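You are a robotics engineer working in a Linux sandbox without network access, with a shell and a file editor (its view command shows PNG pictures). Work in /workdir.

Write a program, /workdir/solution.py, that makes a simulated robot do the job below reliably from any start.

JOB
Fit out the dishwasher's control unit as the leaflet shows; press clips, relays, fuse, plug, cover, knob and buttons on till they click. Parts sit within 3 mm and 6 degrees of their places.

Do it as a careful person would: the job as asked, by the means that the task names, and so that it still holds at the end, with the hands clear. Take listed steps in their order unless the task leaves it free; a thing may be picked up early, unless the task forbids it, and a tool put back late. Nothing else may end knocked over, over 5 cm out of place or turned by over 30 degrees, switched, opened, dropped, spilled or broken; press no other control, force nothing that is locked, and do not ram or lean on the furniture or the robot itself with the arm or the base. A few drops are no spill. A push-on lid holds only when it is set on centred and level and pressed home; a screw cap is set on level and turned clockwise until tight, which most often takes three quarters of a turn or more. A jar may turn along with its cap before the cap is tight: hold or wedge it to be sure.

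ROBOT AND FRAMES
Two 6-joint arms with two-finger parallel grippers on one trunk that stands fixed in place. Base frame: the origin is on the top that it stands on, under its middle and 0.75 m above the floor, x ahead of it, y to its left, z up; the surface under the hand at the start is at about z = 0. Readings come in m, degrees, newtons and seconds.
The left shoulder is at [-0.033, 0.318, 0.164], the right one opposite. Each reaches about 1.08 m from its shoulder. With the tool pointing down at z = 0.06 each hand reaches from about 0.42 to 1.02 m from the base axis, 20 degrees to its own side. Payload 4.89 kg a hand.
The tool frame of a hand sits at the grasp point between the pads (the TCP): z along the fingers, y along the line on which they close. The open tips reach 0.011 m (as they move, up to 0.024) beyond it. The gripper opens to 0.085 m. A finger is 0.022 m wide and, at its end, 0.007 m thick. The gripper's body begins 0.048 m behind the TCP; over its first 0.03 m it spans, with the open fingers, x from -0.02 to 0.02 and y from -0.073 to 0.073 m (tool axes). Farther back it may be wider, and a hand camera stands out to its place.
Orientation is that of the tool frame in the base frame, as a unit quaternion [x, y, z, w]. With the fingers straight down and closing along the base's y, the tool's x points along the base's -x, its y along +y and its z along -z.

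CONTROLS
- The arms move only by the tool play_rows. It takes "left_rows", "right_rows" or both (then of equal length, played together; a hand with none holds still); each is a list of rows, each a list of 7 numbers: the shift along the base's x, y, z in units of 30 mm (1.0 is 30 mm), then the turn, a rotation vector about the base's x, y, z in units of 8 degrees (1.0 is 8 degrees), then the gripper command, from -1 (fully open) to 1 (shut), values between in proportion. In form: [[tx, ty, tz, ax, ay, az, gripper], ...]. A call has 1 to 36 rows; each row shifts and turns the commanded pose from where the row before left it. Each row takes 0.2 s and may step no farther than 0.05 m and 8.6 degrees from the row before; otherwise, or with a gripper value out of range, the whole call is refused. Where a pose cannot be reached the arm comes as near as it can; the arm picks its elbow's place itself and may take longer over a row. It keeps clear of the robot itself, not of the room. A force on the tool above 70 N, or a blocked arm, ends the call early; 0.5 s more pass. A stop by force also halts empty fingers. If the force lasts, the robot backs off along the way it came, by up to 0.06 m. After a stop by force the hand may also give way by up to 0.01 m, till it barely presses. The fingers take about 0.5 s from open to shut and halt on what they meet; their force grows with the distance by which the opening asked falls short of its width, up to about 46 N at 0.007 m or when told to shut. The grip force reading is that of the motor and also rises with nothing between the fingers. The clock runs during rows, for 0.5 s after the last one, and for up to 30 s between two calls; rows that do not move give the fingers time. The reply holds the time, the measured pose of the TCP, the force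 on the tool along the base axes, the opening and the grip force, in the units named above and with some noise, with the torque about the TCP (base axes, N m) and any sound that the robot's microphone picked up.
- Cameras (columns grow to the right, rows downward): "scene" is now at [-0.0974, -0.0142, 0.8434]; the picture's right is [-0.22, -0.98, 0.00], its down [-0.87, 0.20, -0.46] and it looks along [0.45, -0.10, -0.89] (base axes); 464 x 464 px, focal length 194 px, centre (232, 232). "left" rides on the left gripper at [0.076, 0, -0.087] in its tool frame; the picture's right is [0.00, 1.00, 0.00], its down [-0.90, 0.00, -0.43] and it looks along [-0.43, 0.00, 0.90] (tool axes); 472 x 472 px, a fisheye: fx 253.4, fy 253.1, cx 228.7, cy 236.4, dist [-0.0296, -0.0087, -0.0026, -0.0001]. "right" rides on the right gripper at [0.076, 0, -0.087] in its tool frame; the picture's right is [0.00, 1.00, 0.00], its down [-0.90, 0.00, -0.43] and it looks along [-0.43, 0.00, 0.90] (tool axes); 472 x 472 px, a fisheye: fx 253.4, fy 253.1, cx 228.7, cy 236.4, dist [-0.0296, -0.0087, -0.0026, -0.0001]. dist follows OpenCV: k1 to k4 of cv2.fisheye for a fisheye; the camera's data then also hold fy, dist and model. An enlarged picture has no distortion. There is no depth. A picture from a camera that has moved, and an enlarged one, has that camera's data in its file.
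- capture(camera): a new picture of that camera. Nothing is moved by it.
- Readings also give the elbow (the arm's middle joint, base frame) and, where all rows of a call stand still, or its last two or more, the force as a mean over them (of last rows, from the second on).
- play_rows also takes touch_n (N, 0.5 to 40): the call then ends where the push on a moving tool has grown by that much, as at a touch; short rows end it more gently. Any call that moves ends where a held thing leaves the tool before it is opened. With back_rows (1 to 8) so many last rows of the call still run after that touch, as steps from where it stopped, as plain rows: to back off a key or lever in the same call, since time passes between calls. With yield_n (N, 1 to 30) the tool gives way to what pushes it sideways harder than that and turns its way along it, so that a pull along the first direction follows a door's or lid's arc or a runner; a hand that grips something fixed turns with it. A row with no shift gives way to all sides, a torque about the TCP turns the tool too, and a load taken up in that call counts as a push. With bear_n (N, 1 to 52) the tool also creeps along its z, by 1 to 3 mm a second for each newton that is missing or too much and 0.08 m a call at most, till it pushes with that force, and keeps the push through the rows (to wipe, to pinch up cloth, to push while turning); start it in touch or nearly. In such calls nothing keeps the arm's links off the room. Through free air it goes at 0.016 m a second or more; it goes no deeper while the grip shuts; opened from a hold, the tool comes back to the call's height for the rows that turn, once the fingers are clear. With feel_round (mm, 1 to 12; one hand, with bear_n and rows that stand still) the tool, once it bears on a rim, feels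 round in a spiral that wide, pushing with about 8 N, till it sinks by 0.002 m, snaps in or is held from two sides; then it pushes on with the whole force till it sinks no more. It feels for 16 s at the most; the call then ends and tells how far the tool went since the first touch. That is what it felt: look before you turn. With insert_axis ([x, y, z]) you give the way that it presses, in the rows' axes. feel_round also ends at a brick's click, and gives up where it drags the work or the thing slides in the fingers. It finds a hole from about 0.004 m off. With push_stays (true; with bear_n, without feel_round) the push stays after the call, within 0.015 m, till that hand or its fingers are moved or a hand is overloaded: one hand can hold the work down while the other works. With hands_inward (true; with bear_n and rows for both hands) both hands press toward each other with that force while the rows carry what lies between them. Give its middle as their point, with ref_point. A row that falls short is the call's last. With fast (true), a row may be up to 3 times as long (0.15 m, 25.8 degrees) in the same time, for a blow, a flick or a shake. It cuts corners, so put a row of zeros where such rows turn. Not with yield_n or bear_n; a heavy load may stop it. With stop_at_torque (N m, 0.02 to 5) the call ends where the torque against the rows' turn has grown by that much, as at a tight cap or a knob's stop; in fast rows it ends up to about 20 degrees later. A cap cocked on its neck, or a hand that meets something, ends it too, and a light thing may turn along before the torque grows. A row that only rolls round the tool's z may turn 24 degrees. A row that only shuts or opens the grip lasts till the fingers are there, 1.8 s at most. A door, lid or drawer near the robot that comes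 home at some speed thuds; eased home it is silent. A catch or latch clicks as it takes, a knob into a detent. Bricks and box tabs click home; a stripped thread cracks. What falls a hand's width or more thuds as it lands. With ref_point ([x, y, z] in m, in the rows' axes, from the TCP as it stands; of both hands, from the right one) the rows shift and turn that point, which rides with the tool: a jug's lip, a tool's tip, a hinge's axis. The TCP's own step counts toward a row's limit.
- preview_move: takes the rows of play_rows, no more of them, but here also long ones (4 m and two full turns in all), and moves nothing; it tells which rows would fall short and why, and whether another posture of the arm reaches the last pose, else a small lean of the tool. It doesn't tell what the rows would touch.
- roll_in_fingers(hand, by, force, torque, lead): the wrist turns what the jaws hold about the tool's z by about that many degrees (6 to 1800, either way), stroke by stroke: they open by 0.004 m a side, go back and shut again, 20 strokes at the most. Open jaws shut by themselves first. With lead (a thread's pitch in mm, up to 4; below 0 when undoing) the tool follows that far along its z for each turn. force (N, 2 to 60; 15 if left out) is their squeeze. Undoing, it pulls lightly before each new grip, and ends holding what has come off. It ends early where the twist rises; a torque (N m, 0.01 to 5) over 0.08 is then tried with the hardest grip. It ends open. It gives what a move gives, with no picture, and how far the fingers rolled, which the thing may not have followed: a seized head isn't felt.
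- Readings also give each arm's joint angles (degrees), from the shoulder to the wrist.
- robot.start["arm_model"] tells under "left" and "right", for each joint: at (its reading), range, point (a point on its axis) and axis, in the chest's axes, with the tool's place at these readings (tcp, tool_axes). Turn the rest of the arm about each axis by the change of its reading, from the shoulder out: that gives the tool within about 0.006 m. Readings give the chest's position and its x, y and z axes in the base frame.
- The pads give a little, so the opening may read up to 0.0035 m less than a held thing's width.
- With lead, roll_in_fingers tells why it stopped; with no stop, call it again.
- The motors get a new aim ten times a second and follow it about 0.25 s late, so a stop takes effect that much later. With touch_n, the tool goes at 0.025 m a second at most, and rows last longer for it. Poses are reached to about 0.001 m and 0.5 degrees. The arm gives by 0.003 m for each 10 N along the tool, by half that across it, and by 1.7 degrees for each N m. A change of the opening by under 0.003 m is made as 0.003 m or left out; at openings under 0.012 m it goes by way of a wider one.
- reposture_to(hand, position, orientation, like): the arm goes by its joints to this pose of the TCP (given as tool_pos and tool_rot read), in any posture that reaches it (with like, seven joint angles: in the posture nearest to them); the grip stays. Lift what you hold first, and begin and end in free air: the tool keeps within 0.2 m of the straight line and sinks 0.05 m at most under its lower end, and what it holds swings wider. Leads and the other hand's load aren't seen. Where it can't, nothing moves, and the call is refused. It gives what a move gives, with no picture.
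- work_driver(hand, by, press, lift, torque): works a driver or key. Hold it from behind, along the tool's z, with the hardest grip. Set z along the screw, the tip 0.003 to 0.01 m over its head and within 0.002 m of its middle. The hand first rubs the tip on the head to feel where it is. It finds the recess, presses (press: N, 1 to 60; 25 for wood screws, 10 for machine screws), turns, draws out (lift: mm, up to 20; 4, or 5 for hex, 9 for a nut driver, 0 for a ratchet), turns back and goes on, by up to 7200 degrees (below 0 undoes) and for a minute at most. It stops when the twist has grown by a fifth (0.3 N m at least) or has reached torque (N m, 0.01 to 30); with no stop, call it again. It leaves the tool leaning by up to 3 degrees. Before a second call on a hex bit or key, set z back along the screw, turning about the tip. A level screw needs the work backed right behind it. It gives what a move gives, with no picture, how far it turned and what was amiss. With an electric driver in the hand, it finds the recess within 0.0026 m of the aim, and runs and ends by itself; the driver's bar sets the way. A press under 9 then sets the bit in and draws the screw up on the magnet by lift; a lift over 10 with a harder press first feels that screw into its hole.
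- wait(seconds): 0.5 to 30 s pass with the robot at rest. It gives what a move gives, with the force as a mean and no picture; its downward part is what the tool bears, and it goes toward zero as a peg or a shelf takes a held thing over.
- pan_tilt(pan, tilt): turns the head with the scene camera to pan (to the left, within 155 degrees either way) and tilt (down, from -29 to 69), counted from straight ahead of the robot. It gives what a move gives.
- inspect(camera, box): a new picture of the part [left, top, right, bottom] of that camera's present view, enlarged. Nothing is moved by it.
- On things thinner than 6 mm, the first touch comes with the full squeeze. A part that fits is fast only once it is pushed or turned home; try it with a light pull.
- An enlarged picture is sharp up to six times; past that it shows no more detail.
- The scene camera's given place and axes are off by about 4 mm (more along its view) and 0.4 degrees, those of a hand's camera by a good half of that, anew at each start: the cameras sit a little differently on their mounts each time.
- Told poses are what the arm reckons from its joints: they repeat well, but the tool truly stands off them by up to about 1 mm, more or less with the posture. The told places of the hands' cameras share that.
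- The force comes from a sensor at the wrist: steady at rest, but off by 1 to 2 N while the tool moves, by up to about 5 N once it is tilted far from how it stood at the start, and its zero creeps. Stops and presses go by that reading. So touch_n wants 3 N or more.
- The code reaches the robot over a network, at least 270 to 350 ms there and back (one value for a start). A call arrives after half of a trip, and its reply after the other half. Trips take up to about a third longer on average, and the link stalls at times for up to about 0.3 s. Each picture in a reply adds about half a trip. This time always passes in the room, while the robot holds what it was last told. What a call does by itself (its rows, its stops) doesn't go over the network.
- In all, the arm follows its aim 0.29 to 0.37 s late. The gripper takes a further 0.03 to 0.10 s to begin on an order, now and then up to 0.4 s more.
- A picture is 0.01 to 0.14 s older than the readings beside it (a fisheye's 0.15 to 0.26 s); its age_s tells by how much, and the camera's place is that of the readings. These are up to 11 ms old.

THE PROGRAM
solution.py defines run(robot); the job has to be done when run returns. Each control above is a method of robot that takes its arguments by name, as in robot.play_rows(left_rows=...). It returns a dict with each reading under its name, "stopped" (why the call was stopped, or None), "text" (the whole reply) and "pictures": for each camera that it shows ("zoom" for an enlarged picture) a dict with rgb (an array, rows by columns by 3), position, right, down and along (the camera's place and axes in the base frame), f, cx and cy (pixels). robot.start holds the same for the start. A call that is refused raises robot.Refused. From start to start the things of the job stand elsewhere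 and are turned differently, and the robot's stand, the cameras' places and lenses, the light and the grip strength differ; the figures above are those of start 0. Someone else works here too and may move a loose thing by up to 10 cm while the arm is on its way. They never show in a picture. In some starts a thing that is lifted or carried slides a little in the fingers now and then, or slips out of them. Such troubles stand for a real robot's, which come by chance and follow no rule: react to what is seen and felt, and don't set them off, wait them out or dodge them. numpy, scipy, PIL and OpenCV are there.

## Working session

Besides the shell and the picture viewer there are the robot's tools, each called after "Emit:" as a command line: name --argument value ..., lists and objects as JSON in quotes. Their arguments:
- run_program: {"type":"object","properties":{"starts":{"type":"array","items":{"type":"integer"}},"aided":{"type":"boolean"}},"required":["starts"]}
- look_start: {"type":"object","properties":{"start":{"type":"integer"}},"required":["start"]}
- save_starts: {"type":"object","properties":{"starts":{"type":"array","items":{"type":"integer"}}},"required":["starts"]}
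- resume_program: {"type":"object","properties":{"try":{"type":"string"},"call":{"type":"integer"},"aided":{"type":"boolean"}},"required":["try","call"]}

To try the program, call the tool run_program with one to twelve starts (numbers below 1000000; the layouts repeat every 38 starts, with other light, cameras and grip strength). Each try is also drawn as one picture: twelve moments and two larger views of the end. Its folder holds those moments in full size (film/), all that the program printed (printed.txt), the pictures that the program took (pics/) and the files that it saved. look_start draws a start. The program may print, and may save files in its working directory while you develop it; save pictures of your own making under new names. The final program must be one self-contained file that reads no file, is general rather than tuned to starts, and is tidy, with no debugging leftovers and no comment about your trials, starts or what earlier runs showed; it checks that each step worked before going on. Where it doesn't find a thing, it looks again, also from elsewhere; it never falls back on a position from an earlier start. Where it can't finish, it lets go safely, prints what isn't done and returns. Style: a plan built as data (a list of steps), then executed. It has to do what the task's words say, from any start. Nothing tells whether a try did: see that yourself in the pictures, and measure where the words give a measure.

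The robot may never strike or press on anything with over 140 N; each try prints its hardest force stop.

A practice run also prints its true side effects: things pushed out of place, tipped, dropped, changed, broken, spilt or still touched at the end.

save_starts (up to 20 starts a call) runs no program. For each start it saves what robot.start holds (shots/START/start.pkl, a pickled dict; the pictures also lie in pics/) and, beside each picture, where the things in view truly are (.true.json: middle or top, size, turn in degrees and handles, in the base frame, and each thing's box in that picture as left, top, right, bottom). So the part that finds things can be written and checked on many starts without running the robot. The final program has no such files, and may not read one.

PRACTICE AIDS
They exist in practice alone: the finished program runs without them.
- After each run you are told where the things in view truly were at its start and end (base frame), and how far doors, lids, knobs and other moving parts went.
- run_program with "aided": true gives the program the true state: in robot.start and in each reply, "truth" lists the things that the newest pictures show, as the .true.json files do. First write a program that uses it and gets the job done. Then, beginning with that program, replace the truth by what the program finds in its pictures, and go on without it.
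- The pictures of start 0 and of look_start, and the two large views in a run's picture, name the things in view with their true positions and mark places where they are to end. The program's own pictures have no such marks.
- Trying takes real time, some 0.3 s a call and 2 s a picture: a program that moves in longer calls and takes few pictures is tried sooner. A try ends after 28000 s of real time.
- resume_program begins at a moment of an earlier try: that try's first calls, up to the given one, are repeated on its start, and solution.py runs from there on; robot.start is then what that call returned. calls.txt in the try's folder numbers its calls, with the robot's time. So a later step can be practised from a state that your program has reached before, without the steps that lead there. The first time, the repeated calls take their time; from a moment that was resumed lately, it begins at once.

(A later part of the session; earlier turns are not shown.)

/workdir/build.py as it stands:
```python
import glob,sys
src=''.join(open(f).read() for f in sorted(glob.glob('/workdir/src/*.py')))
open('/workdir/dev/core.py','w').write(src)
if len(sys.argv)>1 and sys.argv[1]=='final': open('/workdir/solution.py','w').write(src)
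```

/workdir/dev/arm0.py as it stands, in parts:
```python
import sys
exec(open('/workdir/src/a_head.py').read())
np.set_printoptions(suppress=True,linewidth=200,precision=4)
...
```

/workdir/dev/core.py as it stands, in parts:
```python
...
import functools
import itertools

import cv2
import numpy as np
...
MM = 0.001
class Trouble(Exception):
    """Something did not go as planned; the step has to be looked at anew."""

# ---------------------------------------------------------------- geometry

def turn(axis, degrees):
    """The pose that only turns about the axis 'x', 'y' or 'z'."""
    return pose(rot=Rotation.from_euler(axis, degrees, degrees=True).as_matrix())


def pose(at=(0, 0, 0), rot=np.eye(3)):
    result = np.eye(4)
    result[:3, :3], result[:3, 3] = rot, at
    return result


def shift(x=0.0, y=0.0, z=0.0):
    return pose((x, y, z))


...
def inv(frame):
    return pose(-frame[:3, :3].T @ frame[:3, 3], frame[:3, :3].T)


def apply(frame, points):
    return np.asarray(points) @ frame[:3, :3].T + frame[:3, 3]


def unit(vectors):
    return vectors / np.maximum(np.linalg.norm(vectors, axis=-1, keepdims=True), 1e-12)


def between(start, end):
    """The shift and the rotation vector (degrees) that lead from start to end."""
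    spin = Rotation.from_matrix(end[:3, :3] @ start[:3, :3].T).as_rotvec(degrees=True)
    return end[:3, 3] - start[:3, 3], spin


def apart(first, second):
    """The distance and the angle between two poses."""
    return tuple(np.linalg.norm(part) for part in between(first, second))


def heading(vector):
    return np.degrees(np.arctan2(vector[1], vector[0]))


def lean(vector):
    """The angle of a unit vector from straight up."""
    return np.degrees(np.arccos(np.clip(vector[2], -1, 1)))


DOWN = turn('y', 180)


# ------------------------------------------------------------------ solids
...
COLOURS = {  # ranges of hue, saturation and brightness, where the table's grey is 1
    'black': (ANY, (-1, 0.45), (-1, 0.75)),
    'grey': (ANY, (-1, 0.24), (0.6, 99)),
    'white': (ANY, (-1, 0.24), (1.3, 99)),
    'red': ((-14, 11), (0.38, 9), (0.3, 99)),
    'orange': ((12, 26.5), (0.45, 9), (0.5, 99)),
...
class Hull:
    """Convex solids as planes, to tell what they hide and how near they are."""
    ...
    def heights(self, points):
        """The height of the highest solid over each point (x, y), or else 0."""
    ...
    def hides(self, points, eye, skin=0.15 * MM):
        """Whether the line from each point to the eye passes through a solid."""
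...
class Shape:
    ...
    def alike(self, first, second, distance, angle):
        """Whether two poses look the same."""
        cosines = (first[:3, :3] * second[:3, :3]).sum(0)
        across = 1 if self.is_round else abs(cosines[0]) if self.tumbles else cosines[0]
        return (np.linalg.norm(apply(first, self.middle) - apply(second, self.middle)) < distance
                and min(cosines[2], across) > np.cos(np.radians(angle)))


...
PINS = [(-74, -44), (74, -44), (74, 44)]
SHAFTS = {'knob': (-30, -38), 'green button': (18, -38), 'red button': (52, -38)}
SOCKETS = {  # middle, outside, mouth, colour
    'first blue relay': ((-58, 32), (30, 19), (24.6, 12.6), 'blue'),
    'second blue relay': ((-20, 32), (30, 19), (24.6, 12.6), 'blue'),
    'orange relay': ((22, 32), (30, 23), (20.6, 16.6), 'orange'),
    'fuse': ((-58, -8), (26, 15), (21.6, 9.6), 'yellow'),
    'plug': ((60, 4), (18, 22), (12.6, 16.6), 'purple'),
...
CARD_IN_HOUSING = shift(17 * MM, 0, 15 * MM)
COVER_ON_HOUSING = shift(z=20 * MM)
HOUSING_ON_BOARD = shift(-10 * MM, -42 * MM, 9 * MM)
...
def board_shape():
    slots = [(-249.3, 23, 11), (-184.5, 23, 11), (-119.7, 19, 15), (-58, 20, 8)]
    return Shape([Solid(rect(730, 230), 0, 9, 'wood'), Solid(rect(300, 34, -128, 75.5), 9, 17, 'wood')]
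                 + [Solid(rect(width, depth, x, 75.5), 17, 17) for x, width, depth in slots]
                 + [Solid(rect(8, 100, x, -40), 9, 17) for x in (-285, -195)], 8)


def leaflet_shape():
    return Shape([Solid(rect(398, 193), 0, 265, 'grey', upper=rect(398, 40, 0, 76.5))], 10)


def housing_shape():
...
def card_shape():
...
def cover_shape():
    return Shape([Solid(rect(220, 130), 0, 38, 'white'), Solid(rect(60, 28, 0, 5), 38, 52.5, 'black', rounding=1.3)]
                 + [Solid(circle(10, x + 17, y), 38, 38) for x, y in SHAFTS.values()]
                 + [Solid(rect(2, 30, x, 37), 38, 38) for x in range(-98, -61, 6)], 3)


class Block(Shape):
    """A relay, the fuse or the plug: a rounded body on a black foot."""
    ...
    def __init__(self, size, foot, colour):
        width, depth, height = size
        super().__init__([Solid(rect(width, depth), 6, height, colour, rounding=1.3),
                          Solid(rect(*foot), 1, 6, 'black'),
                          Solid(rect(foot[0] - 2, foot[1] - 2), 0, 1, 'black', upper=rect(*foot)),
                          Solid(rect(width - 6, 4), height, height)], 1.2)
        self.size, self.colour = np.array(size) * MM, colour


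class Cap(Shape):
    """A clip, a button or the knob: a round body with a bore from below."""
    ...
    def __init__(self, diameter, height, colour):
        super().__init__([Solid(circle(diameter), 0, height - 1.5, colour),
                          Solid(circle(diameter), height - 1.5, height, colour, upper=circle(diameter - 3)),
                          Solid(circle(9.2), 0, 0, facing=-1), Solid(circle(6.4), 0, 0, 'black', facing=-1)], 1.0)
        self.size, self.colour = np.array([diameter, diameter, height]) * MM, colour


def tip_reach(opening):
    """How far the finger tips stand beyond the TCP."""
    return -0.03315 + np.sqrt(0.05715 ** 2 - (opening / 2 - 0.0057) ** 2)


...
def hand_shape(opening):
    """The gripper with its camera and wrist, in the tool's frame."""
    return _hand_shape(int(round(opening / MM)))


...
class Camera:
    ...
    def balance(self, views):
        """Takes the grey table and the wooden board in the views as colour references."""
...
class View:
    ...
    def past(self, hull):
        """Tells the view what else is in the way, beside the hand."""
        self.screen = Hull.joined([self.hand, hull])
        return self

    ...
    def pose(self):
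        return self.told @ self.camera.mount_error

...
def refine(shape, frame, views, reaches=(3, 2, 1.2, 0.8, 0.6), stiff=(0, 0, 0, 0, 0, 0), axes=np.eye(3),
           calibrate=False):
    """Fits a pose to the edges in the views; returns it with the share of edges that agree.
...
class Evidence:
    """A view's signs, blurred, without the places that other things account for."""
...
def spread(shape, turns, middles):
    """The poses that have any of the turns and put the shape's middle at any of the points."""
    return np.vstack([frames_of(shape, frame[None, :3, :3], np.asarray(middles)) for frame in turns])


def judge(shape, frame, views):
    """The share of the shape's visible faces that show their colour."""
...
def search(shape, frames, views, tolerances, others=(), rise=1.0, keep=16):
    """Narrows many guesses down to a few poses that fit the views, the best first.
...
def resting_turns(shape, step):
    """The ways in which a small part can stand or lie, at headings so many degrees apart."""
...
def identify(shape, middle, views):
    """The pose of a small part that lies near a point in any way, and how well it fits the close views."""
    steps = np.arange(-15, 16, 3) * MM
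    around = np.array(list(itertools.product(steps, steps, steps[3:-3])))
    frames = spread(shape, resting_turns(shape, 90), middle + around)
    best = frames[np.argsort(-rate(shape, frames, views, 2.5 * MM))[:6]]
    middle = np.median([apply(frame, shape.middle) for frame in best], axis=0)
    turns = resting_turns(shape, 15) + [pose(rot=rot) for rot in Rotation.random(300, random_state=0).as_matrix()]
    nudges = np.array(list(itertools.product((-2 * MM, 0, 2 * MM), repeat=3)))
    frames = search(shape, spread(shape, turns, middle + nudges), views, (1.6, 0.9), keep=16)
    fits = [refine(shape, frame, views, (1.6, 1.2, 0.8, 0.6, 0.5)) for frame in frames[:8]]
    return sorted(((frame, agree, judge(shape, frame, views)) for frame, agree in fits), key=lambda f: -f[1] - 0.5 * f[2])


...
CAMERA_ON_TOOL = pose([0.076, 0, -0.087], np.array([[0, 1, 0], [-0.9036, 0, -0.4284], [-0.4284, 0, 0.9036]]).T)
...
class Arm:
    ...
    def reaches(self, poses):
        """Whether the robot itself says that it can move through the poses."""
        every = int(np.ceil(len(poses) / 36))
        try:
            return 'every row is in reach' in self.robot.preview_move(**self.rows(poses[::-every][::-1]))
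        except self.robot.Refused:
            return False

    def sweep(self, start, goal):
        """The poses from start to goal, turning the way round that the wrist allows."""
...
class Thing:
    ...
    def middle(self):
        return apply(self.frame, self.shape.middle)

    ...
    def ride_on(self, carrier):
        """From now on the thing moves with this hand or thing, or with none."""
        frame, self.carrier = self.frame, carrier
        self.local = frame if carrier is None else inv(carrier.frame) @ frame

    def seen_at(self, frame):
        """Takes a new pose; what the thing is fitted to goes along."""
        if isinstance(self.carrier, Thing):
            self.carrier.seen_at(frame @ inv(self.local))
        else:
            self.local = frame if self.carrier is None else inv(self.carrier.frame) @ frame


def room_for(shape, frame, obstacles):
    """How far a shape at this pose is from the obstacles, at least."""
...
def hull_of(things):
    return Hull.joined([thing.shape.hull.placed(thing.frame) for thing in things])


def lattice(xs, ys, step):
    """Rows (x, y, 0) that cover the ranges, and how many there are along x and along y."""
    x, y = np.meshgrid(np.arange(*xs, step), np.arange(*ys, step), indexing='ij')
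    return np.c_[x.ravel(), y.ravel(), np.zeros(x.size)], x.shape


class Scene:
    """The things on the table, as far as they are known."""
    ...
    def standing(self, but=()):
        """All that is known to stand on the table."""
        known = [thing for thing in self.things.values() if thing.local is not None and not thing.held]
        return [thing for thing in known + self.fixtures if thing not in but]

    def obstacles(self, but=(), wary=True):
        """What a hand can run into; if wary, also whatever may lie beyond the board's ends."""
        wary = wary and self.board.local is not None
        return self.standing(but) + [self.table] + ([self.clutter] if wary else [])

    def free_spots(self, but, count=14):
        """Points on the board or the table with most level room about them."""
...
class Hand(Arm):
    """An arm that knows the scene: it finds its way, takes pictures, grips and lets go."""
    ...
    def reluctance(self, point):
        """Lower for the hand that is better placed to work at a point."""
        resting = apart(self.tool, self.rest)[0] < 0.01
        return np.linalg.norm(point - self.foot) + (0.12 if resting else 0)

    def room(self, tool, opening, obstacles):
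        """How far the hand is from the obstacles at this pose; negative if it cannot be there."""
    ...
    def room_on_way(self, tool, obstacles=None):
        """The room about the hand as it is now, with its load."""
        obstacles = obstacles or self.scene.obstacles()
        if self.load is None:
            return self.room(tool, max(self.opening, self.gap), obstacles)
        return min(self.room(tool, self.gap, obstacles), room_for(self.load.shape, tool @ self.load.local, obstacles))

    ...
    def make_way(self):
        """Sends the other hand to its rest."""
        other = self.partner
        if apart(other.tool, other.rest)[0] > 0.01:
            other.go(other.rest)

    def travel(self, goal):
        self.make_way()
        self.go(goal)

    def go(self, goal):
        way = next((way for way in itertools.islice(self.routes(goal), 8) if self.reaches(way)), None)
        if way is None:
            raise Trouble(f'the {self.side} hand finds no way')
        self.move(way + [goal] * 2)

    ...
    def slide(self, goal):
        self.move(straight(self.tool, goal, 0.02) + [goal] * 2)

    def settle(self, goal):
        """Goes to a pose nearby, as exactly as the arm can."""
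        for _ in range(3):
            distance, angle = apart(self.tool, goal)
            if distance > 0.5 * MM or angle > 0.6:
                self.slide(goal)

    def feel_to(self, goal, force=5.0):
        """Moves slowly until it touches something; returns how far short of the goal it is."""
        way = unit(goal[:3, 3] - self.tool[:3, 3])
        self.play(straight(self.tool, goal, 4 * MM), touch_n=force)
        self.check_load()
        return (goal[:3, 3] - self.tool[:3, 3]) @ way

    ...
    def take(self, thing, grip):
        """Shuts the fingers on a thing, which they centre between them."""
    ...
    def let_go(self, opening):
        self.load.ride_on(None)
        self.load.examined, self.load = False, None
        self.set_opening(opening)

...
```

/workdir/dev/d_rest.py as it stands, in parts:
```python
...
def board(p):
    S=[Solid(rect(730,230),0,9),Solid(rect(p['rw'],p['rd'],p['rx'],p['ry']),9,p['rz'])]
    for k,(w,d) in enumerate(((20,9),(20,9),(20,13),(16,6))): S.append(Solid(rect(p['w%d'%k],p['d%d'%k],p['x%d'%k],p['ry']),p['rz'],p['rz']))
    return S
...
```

```bash
cd /workdir && python - <<'EOF'
def sub(f,a,b,n=1):
    s=open(f).read(); assert a in s,(f,a); open(f,'w').write(s.replace(a,b,n))
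sub('src/e_search.py','''    return sorted(((frame, agree, judge(shape, frame, views)) for frame, agree in fits), key=lambda f: -f[1] - 0.5 * f[2])
''','''    fits = [(agree * min(1.0, 0.25 + 2 * judge(shape, frame, views)), frame) for frame, agree in fits]
    quality, best = max(fits, key=lambda fit: fit[0])
    rival = max((fit[0] for fit in fits if not shape.alike(best, fit[1], 4 * MM, 30)), default=0.0)
    return best, quality, quality - rival
''')
sub('src/e_search.py','''"""The pose of a small part that lies near a point in any way, and how well it fits the close views."""''','''"""The pose of a small part that lies near a point in any way, how well it fits, and by how much it leads."""''')
sub('src/c_shapes.py','''        self.size, self.colour = np.array(size) * MM, colour
''','''        self.size, self.colour = np.array(size) * MM, colour
        steps = np.linspace(-0.4, 0.4, 7)
        self.core = np.array(list(itertools.product(steps * width, steps * depth, 6 + (steps + 0.5) * (height - 6)))) * MM
''')
sub('src/c_shapes.py','''        self.size, self.colour = np.array([diameter, diameter, height]) * MM, colour
''','''        self.size, self.colour = np.array([diameter, diameter, height]) * MM, colour
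        self.core = np.linspace([0, 0, 0], [0, 0, height - 1.5], 20) * MM
''')
sub('src/a_head.py','import itertools\n','import itertools\nfrom typing import NamedTuple\n')
sub('src/a_head.py','''# ---------------------------------------------------------------- geometry
''','''class NoWay(Trouble):
    """A hand cannot get to a pose."""


# ---------------------------------------------------------------- geometry
''')
sub('src/a_head.py',"DOWN = turn('y', 180)\n","DOWN = turn('y', 180)\nX, Y, Z = np.eye(3)\n")
sub('src/h_hand.py',"raise Trouble(f'the {self.side} hand finds no way')","raise NoWay(f'the {self.side} hand finds no way')")
EOF
cat > src/i_finder.py <<'EOF'


# ----------------------------------------------------------------- finding

OUTLOOKS = [  # where the hands stand to look over the table: at first, and when they look again
    {'right': [(0.38, -0.42), (0.38, -0.20)], 'left': [(0.38, 0.25), (0.38, 0.03)]},
    {'right': [(0.48, -0.53), (0.48, -0.31), (0.48, -0.09)], 'left': [(0.48, 0.35), (0.48, 0.13)]},
    {'right': [(0.32, -0.55), (0.32, -0.30), (0.32, -0.09)], 'left': [(0.32, 0.37), (0.32, 0.13)]},
]
FURNITURE = {  # ranges of x, y and heading for what stands flat on the table
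    'board': ((0.2, 0.44), (-0.3, 0.15), (-110, -69, 2.5)),
    'leaflet': ((0.48, 0.8), (-0.4, 0.2), (-114, -65, 3)),
}
ANYWHERE = ((0.06, 0.6), (-0.66, 0.5), (0, 360, 10))
SIGHTS = np.array([[0.014, 0.055, 0.172], [-0.051, -0.055, 0.172], [-0.051, 0.055, 0.172], [0.014, -0.055, 0.172]])


def aimed(rot, sight, point):
    """The tool's pose with this turn, from whose camera a point lies along a sight in the tool's axes."""
    return pose(point - rot[:3, :3] @ (CAMERA_ON_TOOL[:3, 3] + sight), rot[:3, :3])


class Finder:
    """Finds the things with the hands' cameras, and keeps the scene up to date."""

    def __init__(self, scene, hands):
        self.scene, self.hands = scene, hands

    def past_others(self, views, thing):
        others = hull_of(self.scene.standing(but=[thing]))
        return [view.past(others) for view in views]

    def begin(self):
        """Looks over the table, and learns on the way how each camera sits and sees."""
        views = self.overview(OUTLOOKS[0])
        for hand in self.hands:
            hand.camera.balance([view for view in views if view.camera is hand.camera])
        self.find_large(views)
        for hand in sorted(self.hands, key=lambda hand: hand.reluctance(self.scene.board.middle), reverse=True):
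            self.calibrate(hand)
        self.find_large(views)
        self.find_small(views)

    def overview(self, outlooks):
        views = []
        for hand in self.hands:
            for x, y in outlooks[hand.side]:
                try:
                    hand.travel(shift(x, y, 0.32) @ DOWN)
                except NoWay:
                    continue
                views += [hand.view(np.array([x + ahead, y, 0]), 0.15) for ahead in (-0.18, 0.02)]
        return views

    def find_large(self, views):
        """Finds the large things that lie open to view."""
        large = [thing for thing in self.scene.things.values() if not thing.shape.tumbles and not thing.held]
        for thing in (thing for thing in large if not any(other.carrier is thing for other in large)):
            shape, flat = thing.shape, thing.name in FURNITURE
            xs, ys, headings = FURNITURE.get(thing.name, ANYWHERE)
            height = 0.0 if flat else 9 * MM if thing.carrier is None else thing.frame[2, 3]
            middles = lattice(xs, ys, 0.012)[0] + Z * (height + shape.middle[2])
            frames = spread(shape, [turn('z', angle) for angle in np.arange(*headings)], middles)
            frames = search(shape, frames, views, (8, 5, 3), rise=0.0 if flat else 0.6, keep=10)
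            frame, agree = refine(shape, frames[0], [view.past(Hull([])) for view in views], (5, 4, 3, 2),
                                  stiff=(0, 0, flat, flat, flat, 0))
            if agree > 0.3:
                thing.seen_at(frame)
                thing.examined = False

    def find_small(self, views):
        """Gives each loose small part its likeliest place, and other guesses to try."""
        loose = [thing for thing in self.scene.things.values() if thing.shape.tumbles and thing.carrier is None]
        others = self.scene.standing(but=loose)
        ground = lattice(*ANYWHERE[:2], 4 * MM)[0]
        ground[:, 2] = hull_of(others).heights(ground)
        for shape in dict.fromkeys(thing.shape for thing in loose):
            twins = [thing for thing in loose if thing.shape is shape]
            guesses = self.spots(shape, ground[ground[:, 2] < 0.065], views, others)
            for thing, frame in itertools.zip_longest(twins, guesses[:len(twins)]):
                thing.local, thing.guesses, thing.examined = frame, guesses[len(twins):len(twins) + 2], False

    def spots(self, shape, ground, views, others):
        """Poses, well apart, at which the views show something like the shape; the best first."""
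        masks = [apply(thing.frame, np.vstack([solid.lower, solid.upper]))
                 for thing in others if thing is not self.scene.board for solid in thing.shape.solids
                 if not solid.flat and (solid.colour not in ('black', 'green') or solid.colour == shape.colour)]
        middles, coloured = ground + Z * shape.size.min() / 2, np.zeros(len(ground))
        for view in views:
            evidence, local = Evidence(view, 3, masks), apply(inv(view.pose), middles)
            cells = evidence.cells(*(local[:, :2] / np.maximum(local[:, 2:], 0.01)).T)
            coloured = np.maximum(coloured, evidence.maps[..., list(COLOURS).index(shape.colour)][cells])
        middles = middles[coloured > 0.35]
        if not len(middles):
            return []
        turns = resting_turns(shape, 45) if len(middles) < 5000 else [np.eye(4)]
        frames, found = search(shape, spread(shape, turns, middles), views, (3, 2), masks, keep=32), []
        for frame in frames:
            if all(np.linalg.norm(apply(frame, shape.middle) - apply(f, shape.middle)) > shape.radius for f in found):
                found.append(frame)
        return found

    def calibrate(self, hand):
        """Fits the camera's mount to views of the nearer of card and cover from several slants."""
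        known = [self.scene[name] for name in ('card', 'cover') if self.scene[name].local is not None]
        thing, views = min(known, key=lambda thing: np.linalg.norm(thing.middle - hand.foot)), []
        slants = [turn('x', 25), turn('x', -25), turn('y', 22), turn('y', -15), turn('z', 70), turn('z', -70)]
        for slant, aside in zip(slants, itertools.cycle((0.04, -0.04))):
            for distance in (0.21, 0.27):
                try:
                    hand.travel(aimed(slant @ DOWN, np.array([-0.06, aside, distance]), thing.middle))
                except NoWay:
                    continue
                views.append(hand.view(thing.middle, thing.shape.radius * 0.9))
                break
        views, mount = self.past_others(views, thing), hand.camera.mount_error
        frame, agree = refine(thing.shape, thing.frame, views, (6, 5, 4, 3, 2, 1.5, 1, 0.8, 0.6), calibrate=True)
        if agree > 0.4:
            thing.seen_at(frame)
        else:
            hand.camera.mount_error = mount

    def views_of(self, thing):
        """Close views of a thing, one after the other, each from a new side."""
        point, seen = thing.middle, []
        radius, scale = (0.036, 1.0) if thing.shape.tumbles else (thing.shape.radius * 0.95, 1.5)
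        screen = hull_of(self.scene.standing(but=[thing] + self.riders(thing)))
        for hand in sorted(self.hands, key=lambda hand: hand.reluctance(point)):
            for farther, angle, sight in itertools.product((1, 1.4), (0, 45, -45, 90, -90, 135, -135), SIGHTS):
                tool = aimed(turn('z', angle) @ DOWN, sight * scale * farther, point)
                eye = (tool @ CAMERA_ON_TOOL)[:3, 3]
                if (any(unit(eye - point) @ other > np.cos(np.radians(30)) for other in seen)
                        or screen.hides(point[None] + Z * 3 * MM, eye)[0] or hand.room_on_way(tool) < 0.015):
                    continue
                try:
                    hand.travel(tool)
                except NoWay:
                    continue
                seen.append(unit(eye - point))
                yield hand.view(point, radius)

    def riders(self, thing):
        return [other for other in self.scene.things.values() if other.carrier is thing]

    def examine(self, thing):
        """Looks at a thing closely; returns the views if it is there, and its pose is then exact."""
        more, shape = self.views_of(thing), thing.shape
        views = self.past_others(list(itertools.islice(more, 2)), thing)
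        if len(views) < 2:
            return None
        if shape.tumbles:
            frame, quality, lead = identify(shape, thing.middle, views)
            while 0.35 < quality and (quality < 0.6 or lead < 0.1) and len(views) < 4 and (view := next(more, None)):
                views += self.past_others([view], thing)
                frame, quality, lead = identify(shape, thing.middle, views)
        else:
            frame, quality = refine(shape, thing.frame, views, (6, 4, 3, 2, 1.2, 0.8, 0.6))
        thing.examined = quality > 0.5
        if not thing.examined:
            return None
        thing.seen_at(frame)
        for twin in self.scene.standing(but=[thing]):
            if twin.shape is shape and twin.carrier is None and np.linalg.norm(twin.middle - thing.middle) < 0.012:
                twin.local = None
        return views

    def locate(self, thing):
        """Makes sure where a thing is: looks for it again, and from elsewhere, if it is not where it was."""
        if thing.examined:
            return
        for outlooks in OUTLOOKS + [None]:
            if thing.local is not None and self.examine(thing):
                return
            while thing.guesses:
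                thing.local = thing.guesses.pop(0)
                if self.examine(thing):
                    return
            if thing.shape.tumbles:
                thing.local = None
            if outlooks:
                views = self.overview(outlooks)
                self.find_large(views)
                self.find_small(views)
        raise Trouble(f'the {thing.name} is nowhere to be seen')

    def confirm(self, thing, view):
        """Corrects a thing's pose by one more view; raises Trouble if it has been moved."""
        firm = 0.1 if thing.shape.tumbles else 0.01
        frame, agree = refine(thing.shape, thing.frame, self.past_others([view], thing), (3, 2, 1.2, 0.8, 0.6),
                              stiff=(0, 0, firm, firm, firm, 0))
        if agree < 0.45:
            thing.examined = False
            raise Trouble(f'the {thing.name} is not where it was')
        thing.seen_at(frame)
EOF
cat > src/j_planner.py <<'EOF'


# ---------------------------------------------------------------- planning

HOVER = 0.05
FINGER_HALF_WIDTH = 0.011
HANDLES = {  # where the finger tips go on a large part, and its width there along y, in mm
    'housing': [((x, y, 10), 6) for x in (0, -20, 20) for y in (62, -62)],
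    'card': [((-6, -5, 11), 14)],
    'cover': [((0, 5, 40), 28)],
}


class Grip:
    """How a hand holds a thing: the tool's pose in the thing's frame."""

    def __init__(self, tips, closing, back, width, cost):
        self.tips = pose(tips, np.array([np.cross(back, closing), closing, -back]).T)
        self.pose = self.tips @ shift(z=-tip_reach(width))
        self.width, self.cost = width, cost


class Move(NamedTuple):
    """A hand takes a thing with a grip, opened so far beforehand, and brings it to the target."""
    hand: Hand
    thing: Thing
    grip: Grip
    opening: float
    target: np.ndarray


def top_grips(thing):
    """The grips from straight above a thing that stands upright."""
    shape = thing.shape
    if not shape.tumbles:
        return [Grip(np.array(tips) * MM, Y * side, Z, width * MM, abs(tips[0]) / 100)
                for tips, width in HANDLES[thing.name] for side in (1, -1)]
    if shape.is_round:
        return [Grip(Z * (shape.size[2] - depth * MM), turn('z', angle)[:3, 1], Z, shape.size[0], (11 - depth) / 10)
                for depth in (11, 8) for angle in range(0, 360, 30)]
    return [Grip(Z * (shape.size[2] - depth * MM), axis * side, Z, axis @ shape.size, (14 - depth) / 10 + cost)
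            for depth in (14, 9) for axis, cost in ((Y, 0), (X, 0.2)) for side in (1, -1)]


def slanted_grip(shape, closing, back, ups, lifted, cost):
    """A grip as deep as the table allows in two stances of a small part; None if that holds too little."""
    width = shape.size[0] if shape.is_round else np.abs(closing) @ shape.size
    tips, across = shape.core.mean(0) - back * 5 * MM, np.cross(back, closing)
    for up, spare in list(zip(ups, (2 * MM + lifted, 2 * MM))) * 2:
        lowest = tips @ up - FINGER_HALF_WIDTH * abs(across @ up) - (width / 2 + 0.012) * abs(closing @ up)
        tips = tips + up * max(0.0, (shape.corners @ up).min() + spare - lowest)
    core = shape.core - tips
    held = np.mean((np.abs(core @ across) < FINGER_HALF_WIDTH) & (core @ back > 0.5 * MM))
    return Grip(tips, closing, back, width, cost + 2 * max(0.0, 0.6 - held)) if held > 0.25 else None


def tipping_grips(shape, frame, upright):
    """Pairs of a grip and the direction in the part that is up once it is set down, upright or on its side."""
    up, found = frame[2, :3], []
    if not shape.is_round:
        closings = [X, Y]
    elif abs(up[2]) < 0.9:
        closings = [unit(np.cross(up, Z))]
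    else:
        closings = [turn('z', angle)[:3, 0] for angle in range(0, 180, 30)]
    for closing in (closing for closing in closings if abs(closing @ up) < 0.65):
        aside = np.cross(Z, closing)
        for new_up, slant in itertools.product([Z] if upright else [aside, -aside], range(-70, 71, 5)):
            back = Rotation.from_rotvec(closing * slant, degrees=True).apply(new_up)
            first = lean(frame[:3, :3] @ back)
            whole = np.degrees(np.arccos(np.clip(up @ new_up, -1, 1)))
            if first <= 45 and first + abs(slant) < whole + 25 and (abs(slant) >= 45 or slant % 15 == 0):
                cost = (first / 45) ** 2 + (slant / 70) ** 4
                grips = [slanted_grip(shape, closing * side, back, (up, new_up), lifted, cost + lifted * 60)
                         for side in (1, -1) for lifted in (0, 3 * MM, 6 * MM)]
                found += [(grip, new_up) for grip in grips if grip]
    return sorted(found, key=lambda pair: pair[0].cost)


def set_down(shape, up, spot, angle):
    """The pose of a part that rests on a spot with a direction of its own pointing up."""
    rot = turn('z', angle)[:3, :3] @ Rotation.align_vectors([Z], [up])[0].as_matrix()
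    return pose(spot - (rot @ shape.middle) * [1, 1, 0] - Z * (shape.corners @ up).min(), rot)


class Planner:
    """Chooses hands, grips and places for which there is room."""

    def __init__(self, scene, hands):
        self.scene, self.hands = scene, hands

    def ease(self, hand, thing, tool, opening, wary=False):
        """The room for a hand that comes down to a pose; it may come much closer to the board and the table."""
        floor = [self.scene.board, self.scene.table]
        others = [other for other in self.scene.obstacles(floor, wary) if other.root is not thing and other not in floor]
        least = 4 * room_for(hand_shape(opening), tool, floor)
        for height in (0, 0.012, 0.03, HOVER):
            if least > 0:
                least = min(least, hand.room(shift(z=height) @ tool, opening, others))
        return least

    def opening(self, hand, thing, frame, grip, need):
        """How wide the hand can open to take a thing with so much room to spare; None if not enough."""
        for extra in (14 * MM, 7 * MM):
            if self.ease(hand, thing, frame @ grip.pose, grip.width + extra) > need:
                return grip.width + extra
        return None

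    def can_do(self, move):
        """Whether the robot itself says that the hand gets to both ends of a move."""
        hand, way = move.hand, []
        hand.make_way()
        for frame in (move.thing.frame, move.target):
            low = frame @ move.grip.pose
            high = shift(z=0.15) @ low
            across = hand.sweep(way[-1] if way else hand.tool, high)
            if across is None:
                return False
            way += across[::-3][::-1] + [low, high]
        return hand.reaches(way)

    def direct(self, thing, targets):
        """A move that brings an upright thing to one of the targets, pairs of a pose and a cost; or None."""
        if lean(thing.frame[:3, 2]) > 35:
            return None
        options = sorted(((hand.reluctance(thing.middle) * 3 + grip.cost + cost + apart(thing.frame, target)[1] / 400,
                           hand, grip, target)
                          for hand in self.hands for grip in top_grips(thing) for target, cost in targets),
                         key=lambda option: option[0])
        opening = functools.cache(lambda hand, grip, need: self.opening(hand, thing, thing.frame, grip, need))
        eases, refusals = {}, 0
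        for need, (_, hand, grip, target) in itertools.product((2.5 * MM, 1.0 * MM), options):
            if opening(hand, grip, need) is None:
                continue
            tool = target @ grip.pose
            key = (hand, grip.width, np.rint(tool * 1000).astype(int).tobytes())
            if key not in eases:
                eases[key] = self.ease(hand, thing, tool, grip.width + RELEASE)
            if eases[key] > need:
                move = Move(hand, thing, grip, opening(hand, grip, need), target)
                if self.can_do(move):
                    return move
                eases[key], refusals = -1, refusals + 1
                if refusals > 25:
                    break
        return None

    def staging(self, thing):
        """A move that sets a small part down on a free spot: upright, or else so that it can be tipped next."""
        spots, refusals = self.scene.free_spots(but=[thing]), 0
        hands = sorted(self.hands, key=lambda hand: hand.reluctance(thing.middle))
        for upright, need, hand in itertools.product((True, False), (4 * MM, 1.5 * MM), hands):
            for grip, up in tipping_grips(thing.shape, thing.frame, upright):
                if room_for(hand_shape(grip.width), set_down(thing.shape, up, Z * 0, 0) @ grip.pose, [self.scene.table]) < MM:
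                    continue
                opening = self.opening(hand, thing, thing.frame, grip, need)
                for target in itertools.islice(self.places(hand, thing, grip, up, spots), 3 if opening else 0):
                    move = Move(hand, thing, grip, opening, target)
                    if self.can_do(move):
                        return move
                    refusals += 1
                if refusals > 40:
                    return None
        return None

    def places(self, hand, thing, grip, up, spots):
        """The poses on free spots at which the hand can set a part down, the nearest and least turned first."""
        targets = [(0.02 * rank + np.linalg.norm(spot - hand.foot), set_down(thing.shape, up, spot, angle))
                   for rank, spot in enumerate(spots) for angle in range(0, 360, 30)]
        for _, target in sorted(targets, key=lambda pair: pair[0] + apart(thing.frame, pair[1])[1] / 1000):
            if self.ease(hand, thing, target @ grip.pose, grip.width + 14 * MM, wary=True) < 5 * MM:
                continue
            following = tipping_grips(thing.shape, target, True)[:12] if up[2] < 0.9 else None
            if following is None or any(self.opening(hand, thing, target, grip, 5 * MM) for grip, _ in following):
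                yield target


RELEASE = 5 * MM
EOF
cat > src/k_job.py <<'EOF'


# --------------------------------------------------------------------- job

def all_shapes():
    blue, clip = Block((28, 17, 28), (22, 10), 'blue'), Cap(15, 14, 'white')
    return {'board': board_shape(), 'leaflet': leaflet_shape(), 'housing': housing_shape(), 'card': card_shape(),
            'cover': cover_shape(), 'first clip': clip, 'second clip': clip,
            'first blue relay': blue, 'second blue relay': blue,
            'orange relay': Block((28, 21, 31), (18, 14), 'orange'), 'fuse': Block((24, 13, 25), (19, 7), 'yellow'),
            'plug': Block((16, 20, 24), (10, 14), 'purple'), 'knob': Cap(32, 20, 'grey'),
            'green button': Cap(18, 15, 'green'), 'red button': Cap(18, 15, 'red')}


class Step(NamedTuple):
    """A part goes to its seat on a base; it may have to be pressed till it clicks."""
    part: str
    base: str
    seat: np.ndarray
    clicks: bool


def seat_at(middle, height):
    return pose(np.array([*middle, height]) * MM)


PLAN = [
    Step('housing', 'board', HOUSING_ON_BOARD, False),
    Step('card', 'housing', CARD_IN_HOUSING, False),
    Step('first clip', 'card', seat_at(PINS[0], 2.6), True),
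    Step('second clip', 'card', seat_at(PINS[2], 2.6), True),
    *[Step(name, 'card', seat_at(socket[0], 3.6), True) for name, socket in SOCKETS.items()],
    Step('cover', 'housing', COVER_ON_HOUSING, True),
    *[Step(name, 'cover', seat_at((x + 17, y), 39), True) for name, (x, y) in SHAFTS.items()],
]


class Fitter:
    """Carries out the steps."""

    def __init__(self, robot):
        self.scene = Scene(all_shapes())
        self.hands = right, left = [Hand(robot, side, self.scene) for side in ('right', 'left')]
        right.partner, left.partner = left, right
        self.finder, self.planner = Finder(self.scene, self.hands), Planner(self.scene, self.hands)

    def pick(self, move):
        hand, thing = move.hand, move.thing
        hand.opening = move.opening
        hand.travel(shift(z=HOVER) @ thing.frame @ move.grip.pose)
        self.finder.confirm(thing, hand.view(*self.in_sight(hand, thing)))
        goal, unloaded = thing.frame @ move.grip.pose, hand.force
        hand.settle(shift(z=HOVER) @ goal)
        if hand.feel_to(goal) > 2.5 * MM:
            thing.examined = False
            raise Trouble(f'the fingers met something on their way to the {thing.name}')
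        hand.take(thing, move.grip)
        hand.slide(shift(z=HOVER) @ hand.tool)
        hand.weight = max(0.0, unloaded[2] - hand.force[2])

    @staticmethod
    def in_sight(hand, thing):
        """The ball about as much of a thing as the camera sees from close by."""
        if thing.shape.tumbles:
            return thing.middle, thing.shape.radius + 0.015
        return thing.middle + hand.tool[:3, 0] * 0.04, 0.09

    def check_grip(self, hand):
        """Sees whether the load has slid in the fingers, and allows for it."""
        load = hand.load
        view = hand.view(*self.in_sight(hand, load), of_load=True)
        frame, agree = refine(load.shape, load.frame, [view], (4, 3, 2, 1.2, 0.8, 0.6),
                              stiff=(0.01, 0.03, 0.01, 0.03, 0, 0.03), axes=hand.tool[:3, :3])
        print('   grip', np.round(between(load.frame, frame)[0] @ hand.tool[:3, :3] * 1000, 1),
              np.round(between(load.frame, frame)[1] @ hand.tool[:3, :3], 1), round(agree, 2))
        if agree > 0.45:
            load.seen_at(frame)

    def put_down(self, move):
        hand, thing = move.hand, move.thing
        hand.travel(shift(z=HOVER) @ move.target @ inv(thing.local))
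        self.check_grip(hand)
        goal = move.target @ inv(thing.local)
        hand.settle(shift(z=HOVER) @ goal)
        print('   short', round(1000 * hand.feel_to(shift(z=-4 * MM) @ goal, 4 + hand.weight) - 4, 1))
        hand.let_go(move.grip.width + 14 * MM)
        hand.slide(shift(z=HOVER) @ hand.tool)

    def targets(self, step):
        part, seat = self.scene[step.part], self.scene[step.base].frame @ step.seat
        if not part.shape.tumbles or step.part == 'plug':
            turns = [0]
        else:
            turns = range(0, 360, 30 if part.shape.is_round else 180)
        return [(seat @ turn('z', angle) @ shift(z=short * MM), short / 4) for angle in turns for short in (0, 4)]

    def fetch(self, step):
        part = self.scene[step.part]
        for _ in range(6):
            self.finder.locate(part)
            move = self.planner.direct(part, self.targets(step))
            if move:
                self.pick(move)
                return move
            move = self.planner.staging(part)
            if move is None:
                raise Trouble(f'no hand can take the {part.name}')
            self.pick(move)
            self.put_down(move)
        raise Trouble(f'the {part.name} does not stay upright')
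EOF
python build.py && cat > dev/harness.py <<'EOF'
"""dev only: logging proxy, truth comparison, checkpoints"""
import sys,pickle,time,os
sys.path.insert(0,'/workdir/dev')
import core
from core import *
np.set_printoptions(suppress=True,linewidth=200,precision=2)
class Proxy:
    def __init__(s,robot):
        s._r=robot; s.start=robot.start; s.Refused=robot.Refused; s.n=0; s.f=open('trace.txt','w',buffering=1); s.truth={}; s.last=robot.start; s._tr(robot.start)
    def _tr(s,r):
        if isinstance(r,dict) and r.get('truth'): s.truth=r['truth']
    def __getattr__(s,name):
        fn=getattr(s._r,name)
        def call(**k):
            s.n+=1
            try: r=fn(**k)
            except s.Refused as e:
                s.f.write(f'{s.n} {name} REFUSED {e}\n'); raise
            s._tr(r)
            if name=='preview_move':
                if 'every row is in reach' not in r: s.f.write(f"{s.n} preview {list(k)[0][0]} {r['text'][:230]!r}\n")
            elif name=='inspect': s.f.write(f"{s.n} inspect {k}\n")
            else:
                d='left' if 'left_rows' in k or k.get('hand')=='left' else 'right'
                o={a:b for a,b in k.items() if 'rows' not in a}
                new={a:b for a,b in r.items() if a not in s.start and 'joints allow' not in a and 'mean force' not in a and a not in('pictures','truth')}
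                s.f.write(f"{s.n} t{r['clock']} {d[0]} n{len(k.get(d+'_rows',[]))} {o or ''} p{np.round(np.array(r[d+'_tool_pos'])*1000,1).tolist()} f{r[d+'_force']} g{r[d+'_finger_gap']*1000:.1f} {r['stopped'] or ''} {new or ''}\n")
                s.last=r
            return r
        return call
def say(px,*a):
    m=' '.join(str(x) for x in a); print(f'[{px.n}]',m); px.f.write('# '+m+'\n')
KEY={'housing':'housing','card':'card','cover':'cover','board':'board','leaflet':'leaflet','first clip':'clip','second clip':'clip','first blue relay':'blue relay','second blue relay':'blue relay'}
def err(px,t,frame=None):
    f=t.frame if frame is None else frame; m=apply(f,t.shape.middle)
    c=[x for x in px.truth or [] if KEY.get(t.name,t.name) in x['name'] and 'centre' in x]
    if not c: return ''
    x=min(c,key=lambda x:np.linalg.norm(m-x['centre']))
    return 'err%s lean%.0f/%s yaw%.0f/%s'%(np.round((m-x['centre'])*1000,1).tolist(),lean(f[:3,2]),x.get('tilt'),heading(f[:3,0]),x.get('yaw'))
def save(F,name):
    st={'things':{n:(getattr(t.carrier,'name',getattr(t.carrier,'side',None)),t.local,t.examined) for n,t in F.scene.things.items()},
        'hands':[(h.camera.__dict__,h.chain,{k:v for k,v in h.lens.items()},h.opening) for h in F.hands]}
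    pickle.dump(st,open(name,'wb'))
def restore(px,name,k=0):
    st=pickle.load(open(name,'rb')); s0=pickle.load(open(f'/workdir/shots/{k}/start.pkl','rb'))
    px.start=dict(px.start,arm_model=s0['arm_model'],pictures=s0['pictures'])
    F=Fitter(px)
    for h,(c,ch,lens,op) in zip(F.hands,st['hands']): h.camera.__dict__.update(c); h.chain=ch; h.lens=lens; h.opening=op
    for n,(c,l,e) in st['things'].items():
        t=F.scene[n]; t.carrier=F.scene[c] if c else None; t.local=l; t.examined=e
    return F
def instrument(px):
    def wrap(cls,name,after):
        fn=getattr(cls,name)
        def w(*a,**k):
            t=time.process_time(); r=fn(*a,**k); after(r,time.process_time()-t,*a,**k); return r
        setattr(cls,name,w)
    last={}
    def r_after(r,dt,shape,*a,**k): last['ag']=r[1]
    def i_after(r,dt,*a,**k): last['id']=r[1:]
    wrap(core,'refine',r_after); wrap(core,'identify',i_after)
    wrap(Finder,'examine',lambda r,dt,s,t:say(px,'examine',t.name,len(r) if r else 'FAILED',np.round(last['id'] if t.shape.tumbles else last['ag'],2),err(px,t)))
    wrap(Finder,'confirm',lambda r,dt,s,t,v,*a,**k:say(px,'  confirm',t.name,round(last['ag'],2),err(px,t)))
    wrap(Finder,'calibrate',lambda r,dt,s,h:say(px,'calib',h.side,round(last['ag'],2),h.camera.mount_error[:3,3]*1000,between(np.eye(4),h.camera.mount_error)[1]))
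    def mv(r,dt,s,t,*a):
        if r is None: say(px,'  no move',t.name,'%.1fs'%dt) if dt>.05 else None; return
        say(px,'  move',r.hand.side[0],t.name,'w%.0f o%.0f lean %.0f>%.0f up%.0f to'%(r.grip.width*1e3,r.opening*1e3,lean(-(t.frame@r.grip.pose)[:3,2]),lean(-(r.target@r.grip.pose)[:3,2]),lean(r.target[:3,2])),(r.target[:3,3]*1000).round(),'%.1fs'%dt)
    wrap(Planner,'direct',mv); wrap(Planner,'staging',mv)
EOF
cat > solution.py <<'EOF'
import sys; sys.path.insert(0,'/workdir/dev')
from harness import *
def run(robot):
    px=Proxy(robot); instrument(px); F=Fitter(px)
    F.finder.begin()
    px.truth=robot.start['truth']
    for t in F.scene.things.values(): say(px,t.name,err(px,t) if t.local is not None else None)
    save(F,'s0.pkl'); say(px,'saved s0')
    st=PLAN[1]; H=F.scene['housing']; F.finder.locate(H)
    m=F.fetch(st); h=m.hand; c=m.thing
    say(px,'weight',h.weight)
    h.travel(shift(z=HOVER)@m.target@inv(c.local)); F.check_grip(h)
    F.finder.confirm(H,h.view(H.middle+h.tool[:3,0]*.07,.08))
    goal=H.frame@st.seat@inv(c.local)
    h.settle(shift(z=HOVER)@goal)
    say(px,'short',h.feel_to(shift(z=.016)@goal)); h.settle(shift(z=.016)@goal)
    say(px,'short',h.feel_to(shift(z=-.003)@goal,5+h.weight)-.003)
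    h.let_go(.024); h.slide(shift(z=HOVER)@h.tool)
    F.finder.examine(c); say(px,'card rel',(inv(H.frame@st.seat)@c.frame)[:3,3]*1000,between(H.frame@st.seat,c.frame)[1])
    c.ride_on(H); save(F,'s1.pkl'); say(px,'saved s1')
EOF
```

```text
(no output)
```

Emit:
run_program --starts '[0]' --aided true

```text
start 0: the program crashed; ended at 303 s after 158 calls; force stops 0; side effects: none; picture: runs/010_start0/film.png
truly, at the start (base frame, m): control housing middle [0.268, -0.12, 0.028], turned -90.0 degrees; circuit card middle [0.263, 0.145, 0.044], turned 93.0 degrees; white clip middle [0.356, -0.372, 0.016], turned 59.0 degrees; white clip middle [0.434, -0.37, 0.007], turned -37.0 degrees; blue relay middle [0.413, 0.189, 0.018], turned 73.0 degrees; blue relay middle [0.469, -0.082, 0.009], turned -68.0 degrees; orange relay middle [0.452, -0.188, 0.011], turned 105.0 degrees; fuse middle [0.471, -0.008, 0.007], turned 65.0 degrees; coding plug middle [0.385, -0.128, 0.023], turned -90.0 degrees; control cover middle [0.268, -0.375, 0.036], turned -90.0 degrees; program knob middle [0.385, -0.21, 0.019], turned -90.0 degrees; green button middle [0.385, -0.28, 0.017], turned -90.0 degrees; red button middle [0.452, -0.312, 0.008], turned -47.0 degrees; teal napkin middle [0.42, -0.605, 0.019], its own corners [[0.491, -0.613, 0.002], [0.465, -0.687, 0.001], [0.424, -0.636, 0.049], [0.442, -0.522, 0.001]], 26% lying open; control unit leaflet middle [0.62, -0.128, 0.133], turned -88.0 degrees; control unit parts board middle [0.31, -0.13, 0.009], turned -90.0 degrees
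truly, at the end (base frame, m): control housing middle [0.268, -0.12, 0.028], turned -90.0 degrees; circuit card middle [0.263, 0.145, 0.044], turned 93.0 degrees; white clip middle [0.356, -0.372, 0.016], turned 59.0 degrees; white clip middle [0.434, -0.37, 0.007], turned -37.0 degrees; blue relay middle [0.413, 0.189, 0.018], turned 73.0 degrees; blue relay middle [0.469, -0.082, 0.009], turned -68.0 degrees; orange relay middle [0.452, -0.188, 0.011], turned 105.0 degrees; fuse middle [0.471, -0.008, 0.007], turned 65.0 degrees; coding plug middle [0.385, -0.128, 0.023], turned -90.0 degrees; control cover middle [0.268, -0.375, 0.036], turned -90.0 degrees; program knob middle [0.385, -0.21, 0.019], turned -90.0 degrees; green button middle [0.385, -0.28, 0.017], turned -90.0 degrees; red button middle [0.452, -0.312, 0.008], turned -47.0 degrees; control unit parts board middle [0.31, -0.13, 0.009], turned -90.0 degrees; control unit leaflet middle [0.62, -0.128, 0.133], turned -88.0 degrees; green shorts middle [0.502, 0.379, 0.031], its own corners (two of the hem, then the upper outer ends) [[0.542, 0.425, 0.001], [0.436, 0.406, 0.001], [0.424, 0.394, 0.034], [0.499, 0.484, 0.002]], the middle of its top edge [0.422, 0.344, 0.057], 22% lying open
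[38] calib left 0.73 [ 0.32 -0.34 -3.69] [ 0.04  0.03 -0.04]
[66] calib right 0.81 [0.57 1.88 3.17] [0.08 0.13 0.04]
[66] board err[-1.1, 0.3, -0.5] lean0/0 yaw-90/-90.0
[66] leaflet err[1.8, -6.6, -0.5] lean0/0 yaw-88/-88.0
[66] housing err[-0.6, 0.2, -1.4] lean0/0 yaw-90/-90.0
[66] card err[-1.5, -0.5, -0.0] lean0/0 yaw93/93.0
[66] cover err[-0.4, 0.0, -0.3] lean1/0 yaw-90/-90.0
[66] first clip err[-0.2, -0.3, -0.1] lean3/0 yaw1/59.0
[66] second clip err[1.0, -1.1, 0.8] lean23/0 yaw-2/-37.0
[66] first blue relay err[-3.9, -1.4, -1.0] lean80/90 yaw116/-68.0
[66] second blue relay err[-1.8, 0.8, 5.2] lean85/90 yaw71/73.0
[66] orange relay err[-2.2, -0.3, -0.2] lean95/90 yaw107/105.0
[66] fuse err[-3.6, 1.4, 2.4] lean84/90 yaw63/65.0
[66] plug err[-0.6, 0.5, 1.3] lean2/0 yaw91/-90.0
[66] knob err[1.3, -0.7, -1.5] lean10/0 yaw4/-90.0
[66] green button err[-0.7, 0.4, -1.9] lean5/0 yaw8/-90.0
[66] red button err[0.2, -0.3, -0.4] lean4/180 yaw2/-47.0
[66] saved s0
[72] examine housing FAILED 0.46 err[-0.6, 0.2, -1.4] lean0/0 yaw-90/-90.0
[98] examine housing FAILED 0.45 err[-0.5, 0.2, -1.5] lean0/0 yaw-90/-90.0
[128] examine housing FAILED 0.44 err[-0.1, -0.1, -0.5] lean1/0 yaw-90/-90.0
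[158] examine housing FAILED 0.46 err[-0.7, -0.1, -1.0] lean0/0 yaw-90/-90.0
Traceback (most recent call last):
  File "solution.py", line 9, in run
    st=PLAN[1]; H=F.scene['housing']; F.finder.locate(H)
                                      ~~~~~~~~~~~~~~~^^^
  File "/workdir/dev/core.py", line 1257, in locate
    raise Trouble(f'the {thing.name} is nowhere to be seen')
core.Trouble: the housing is nowhere to be seen
```

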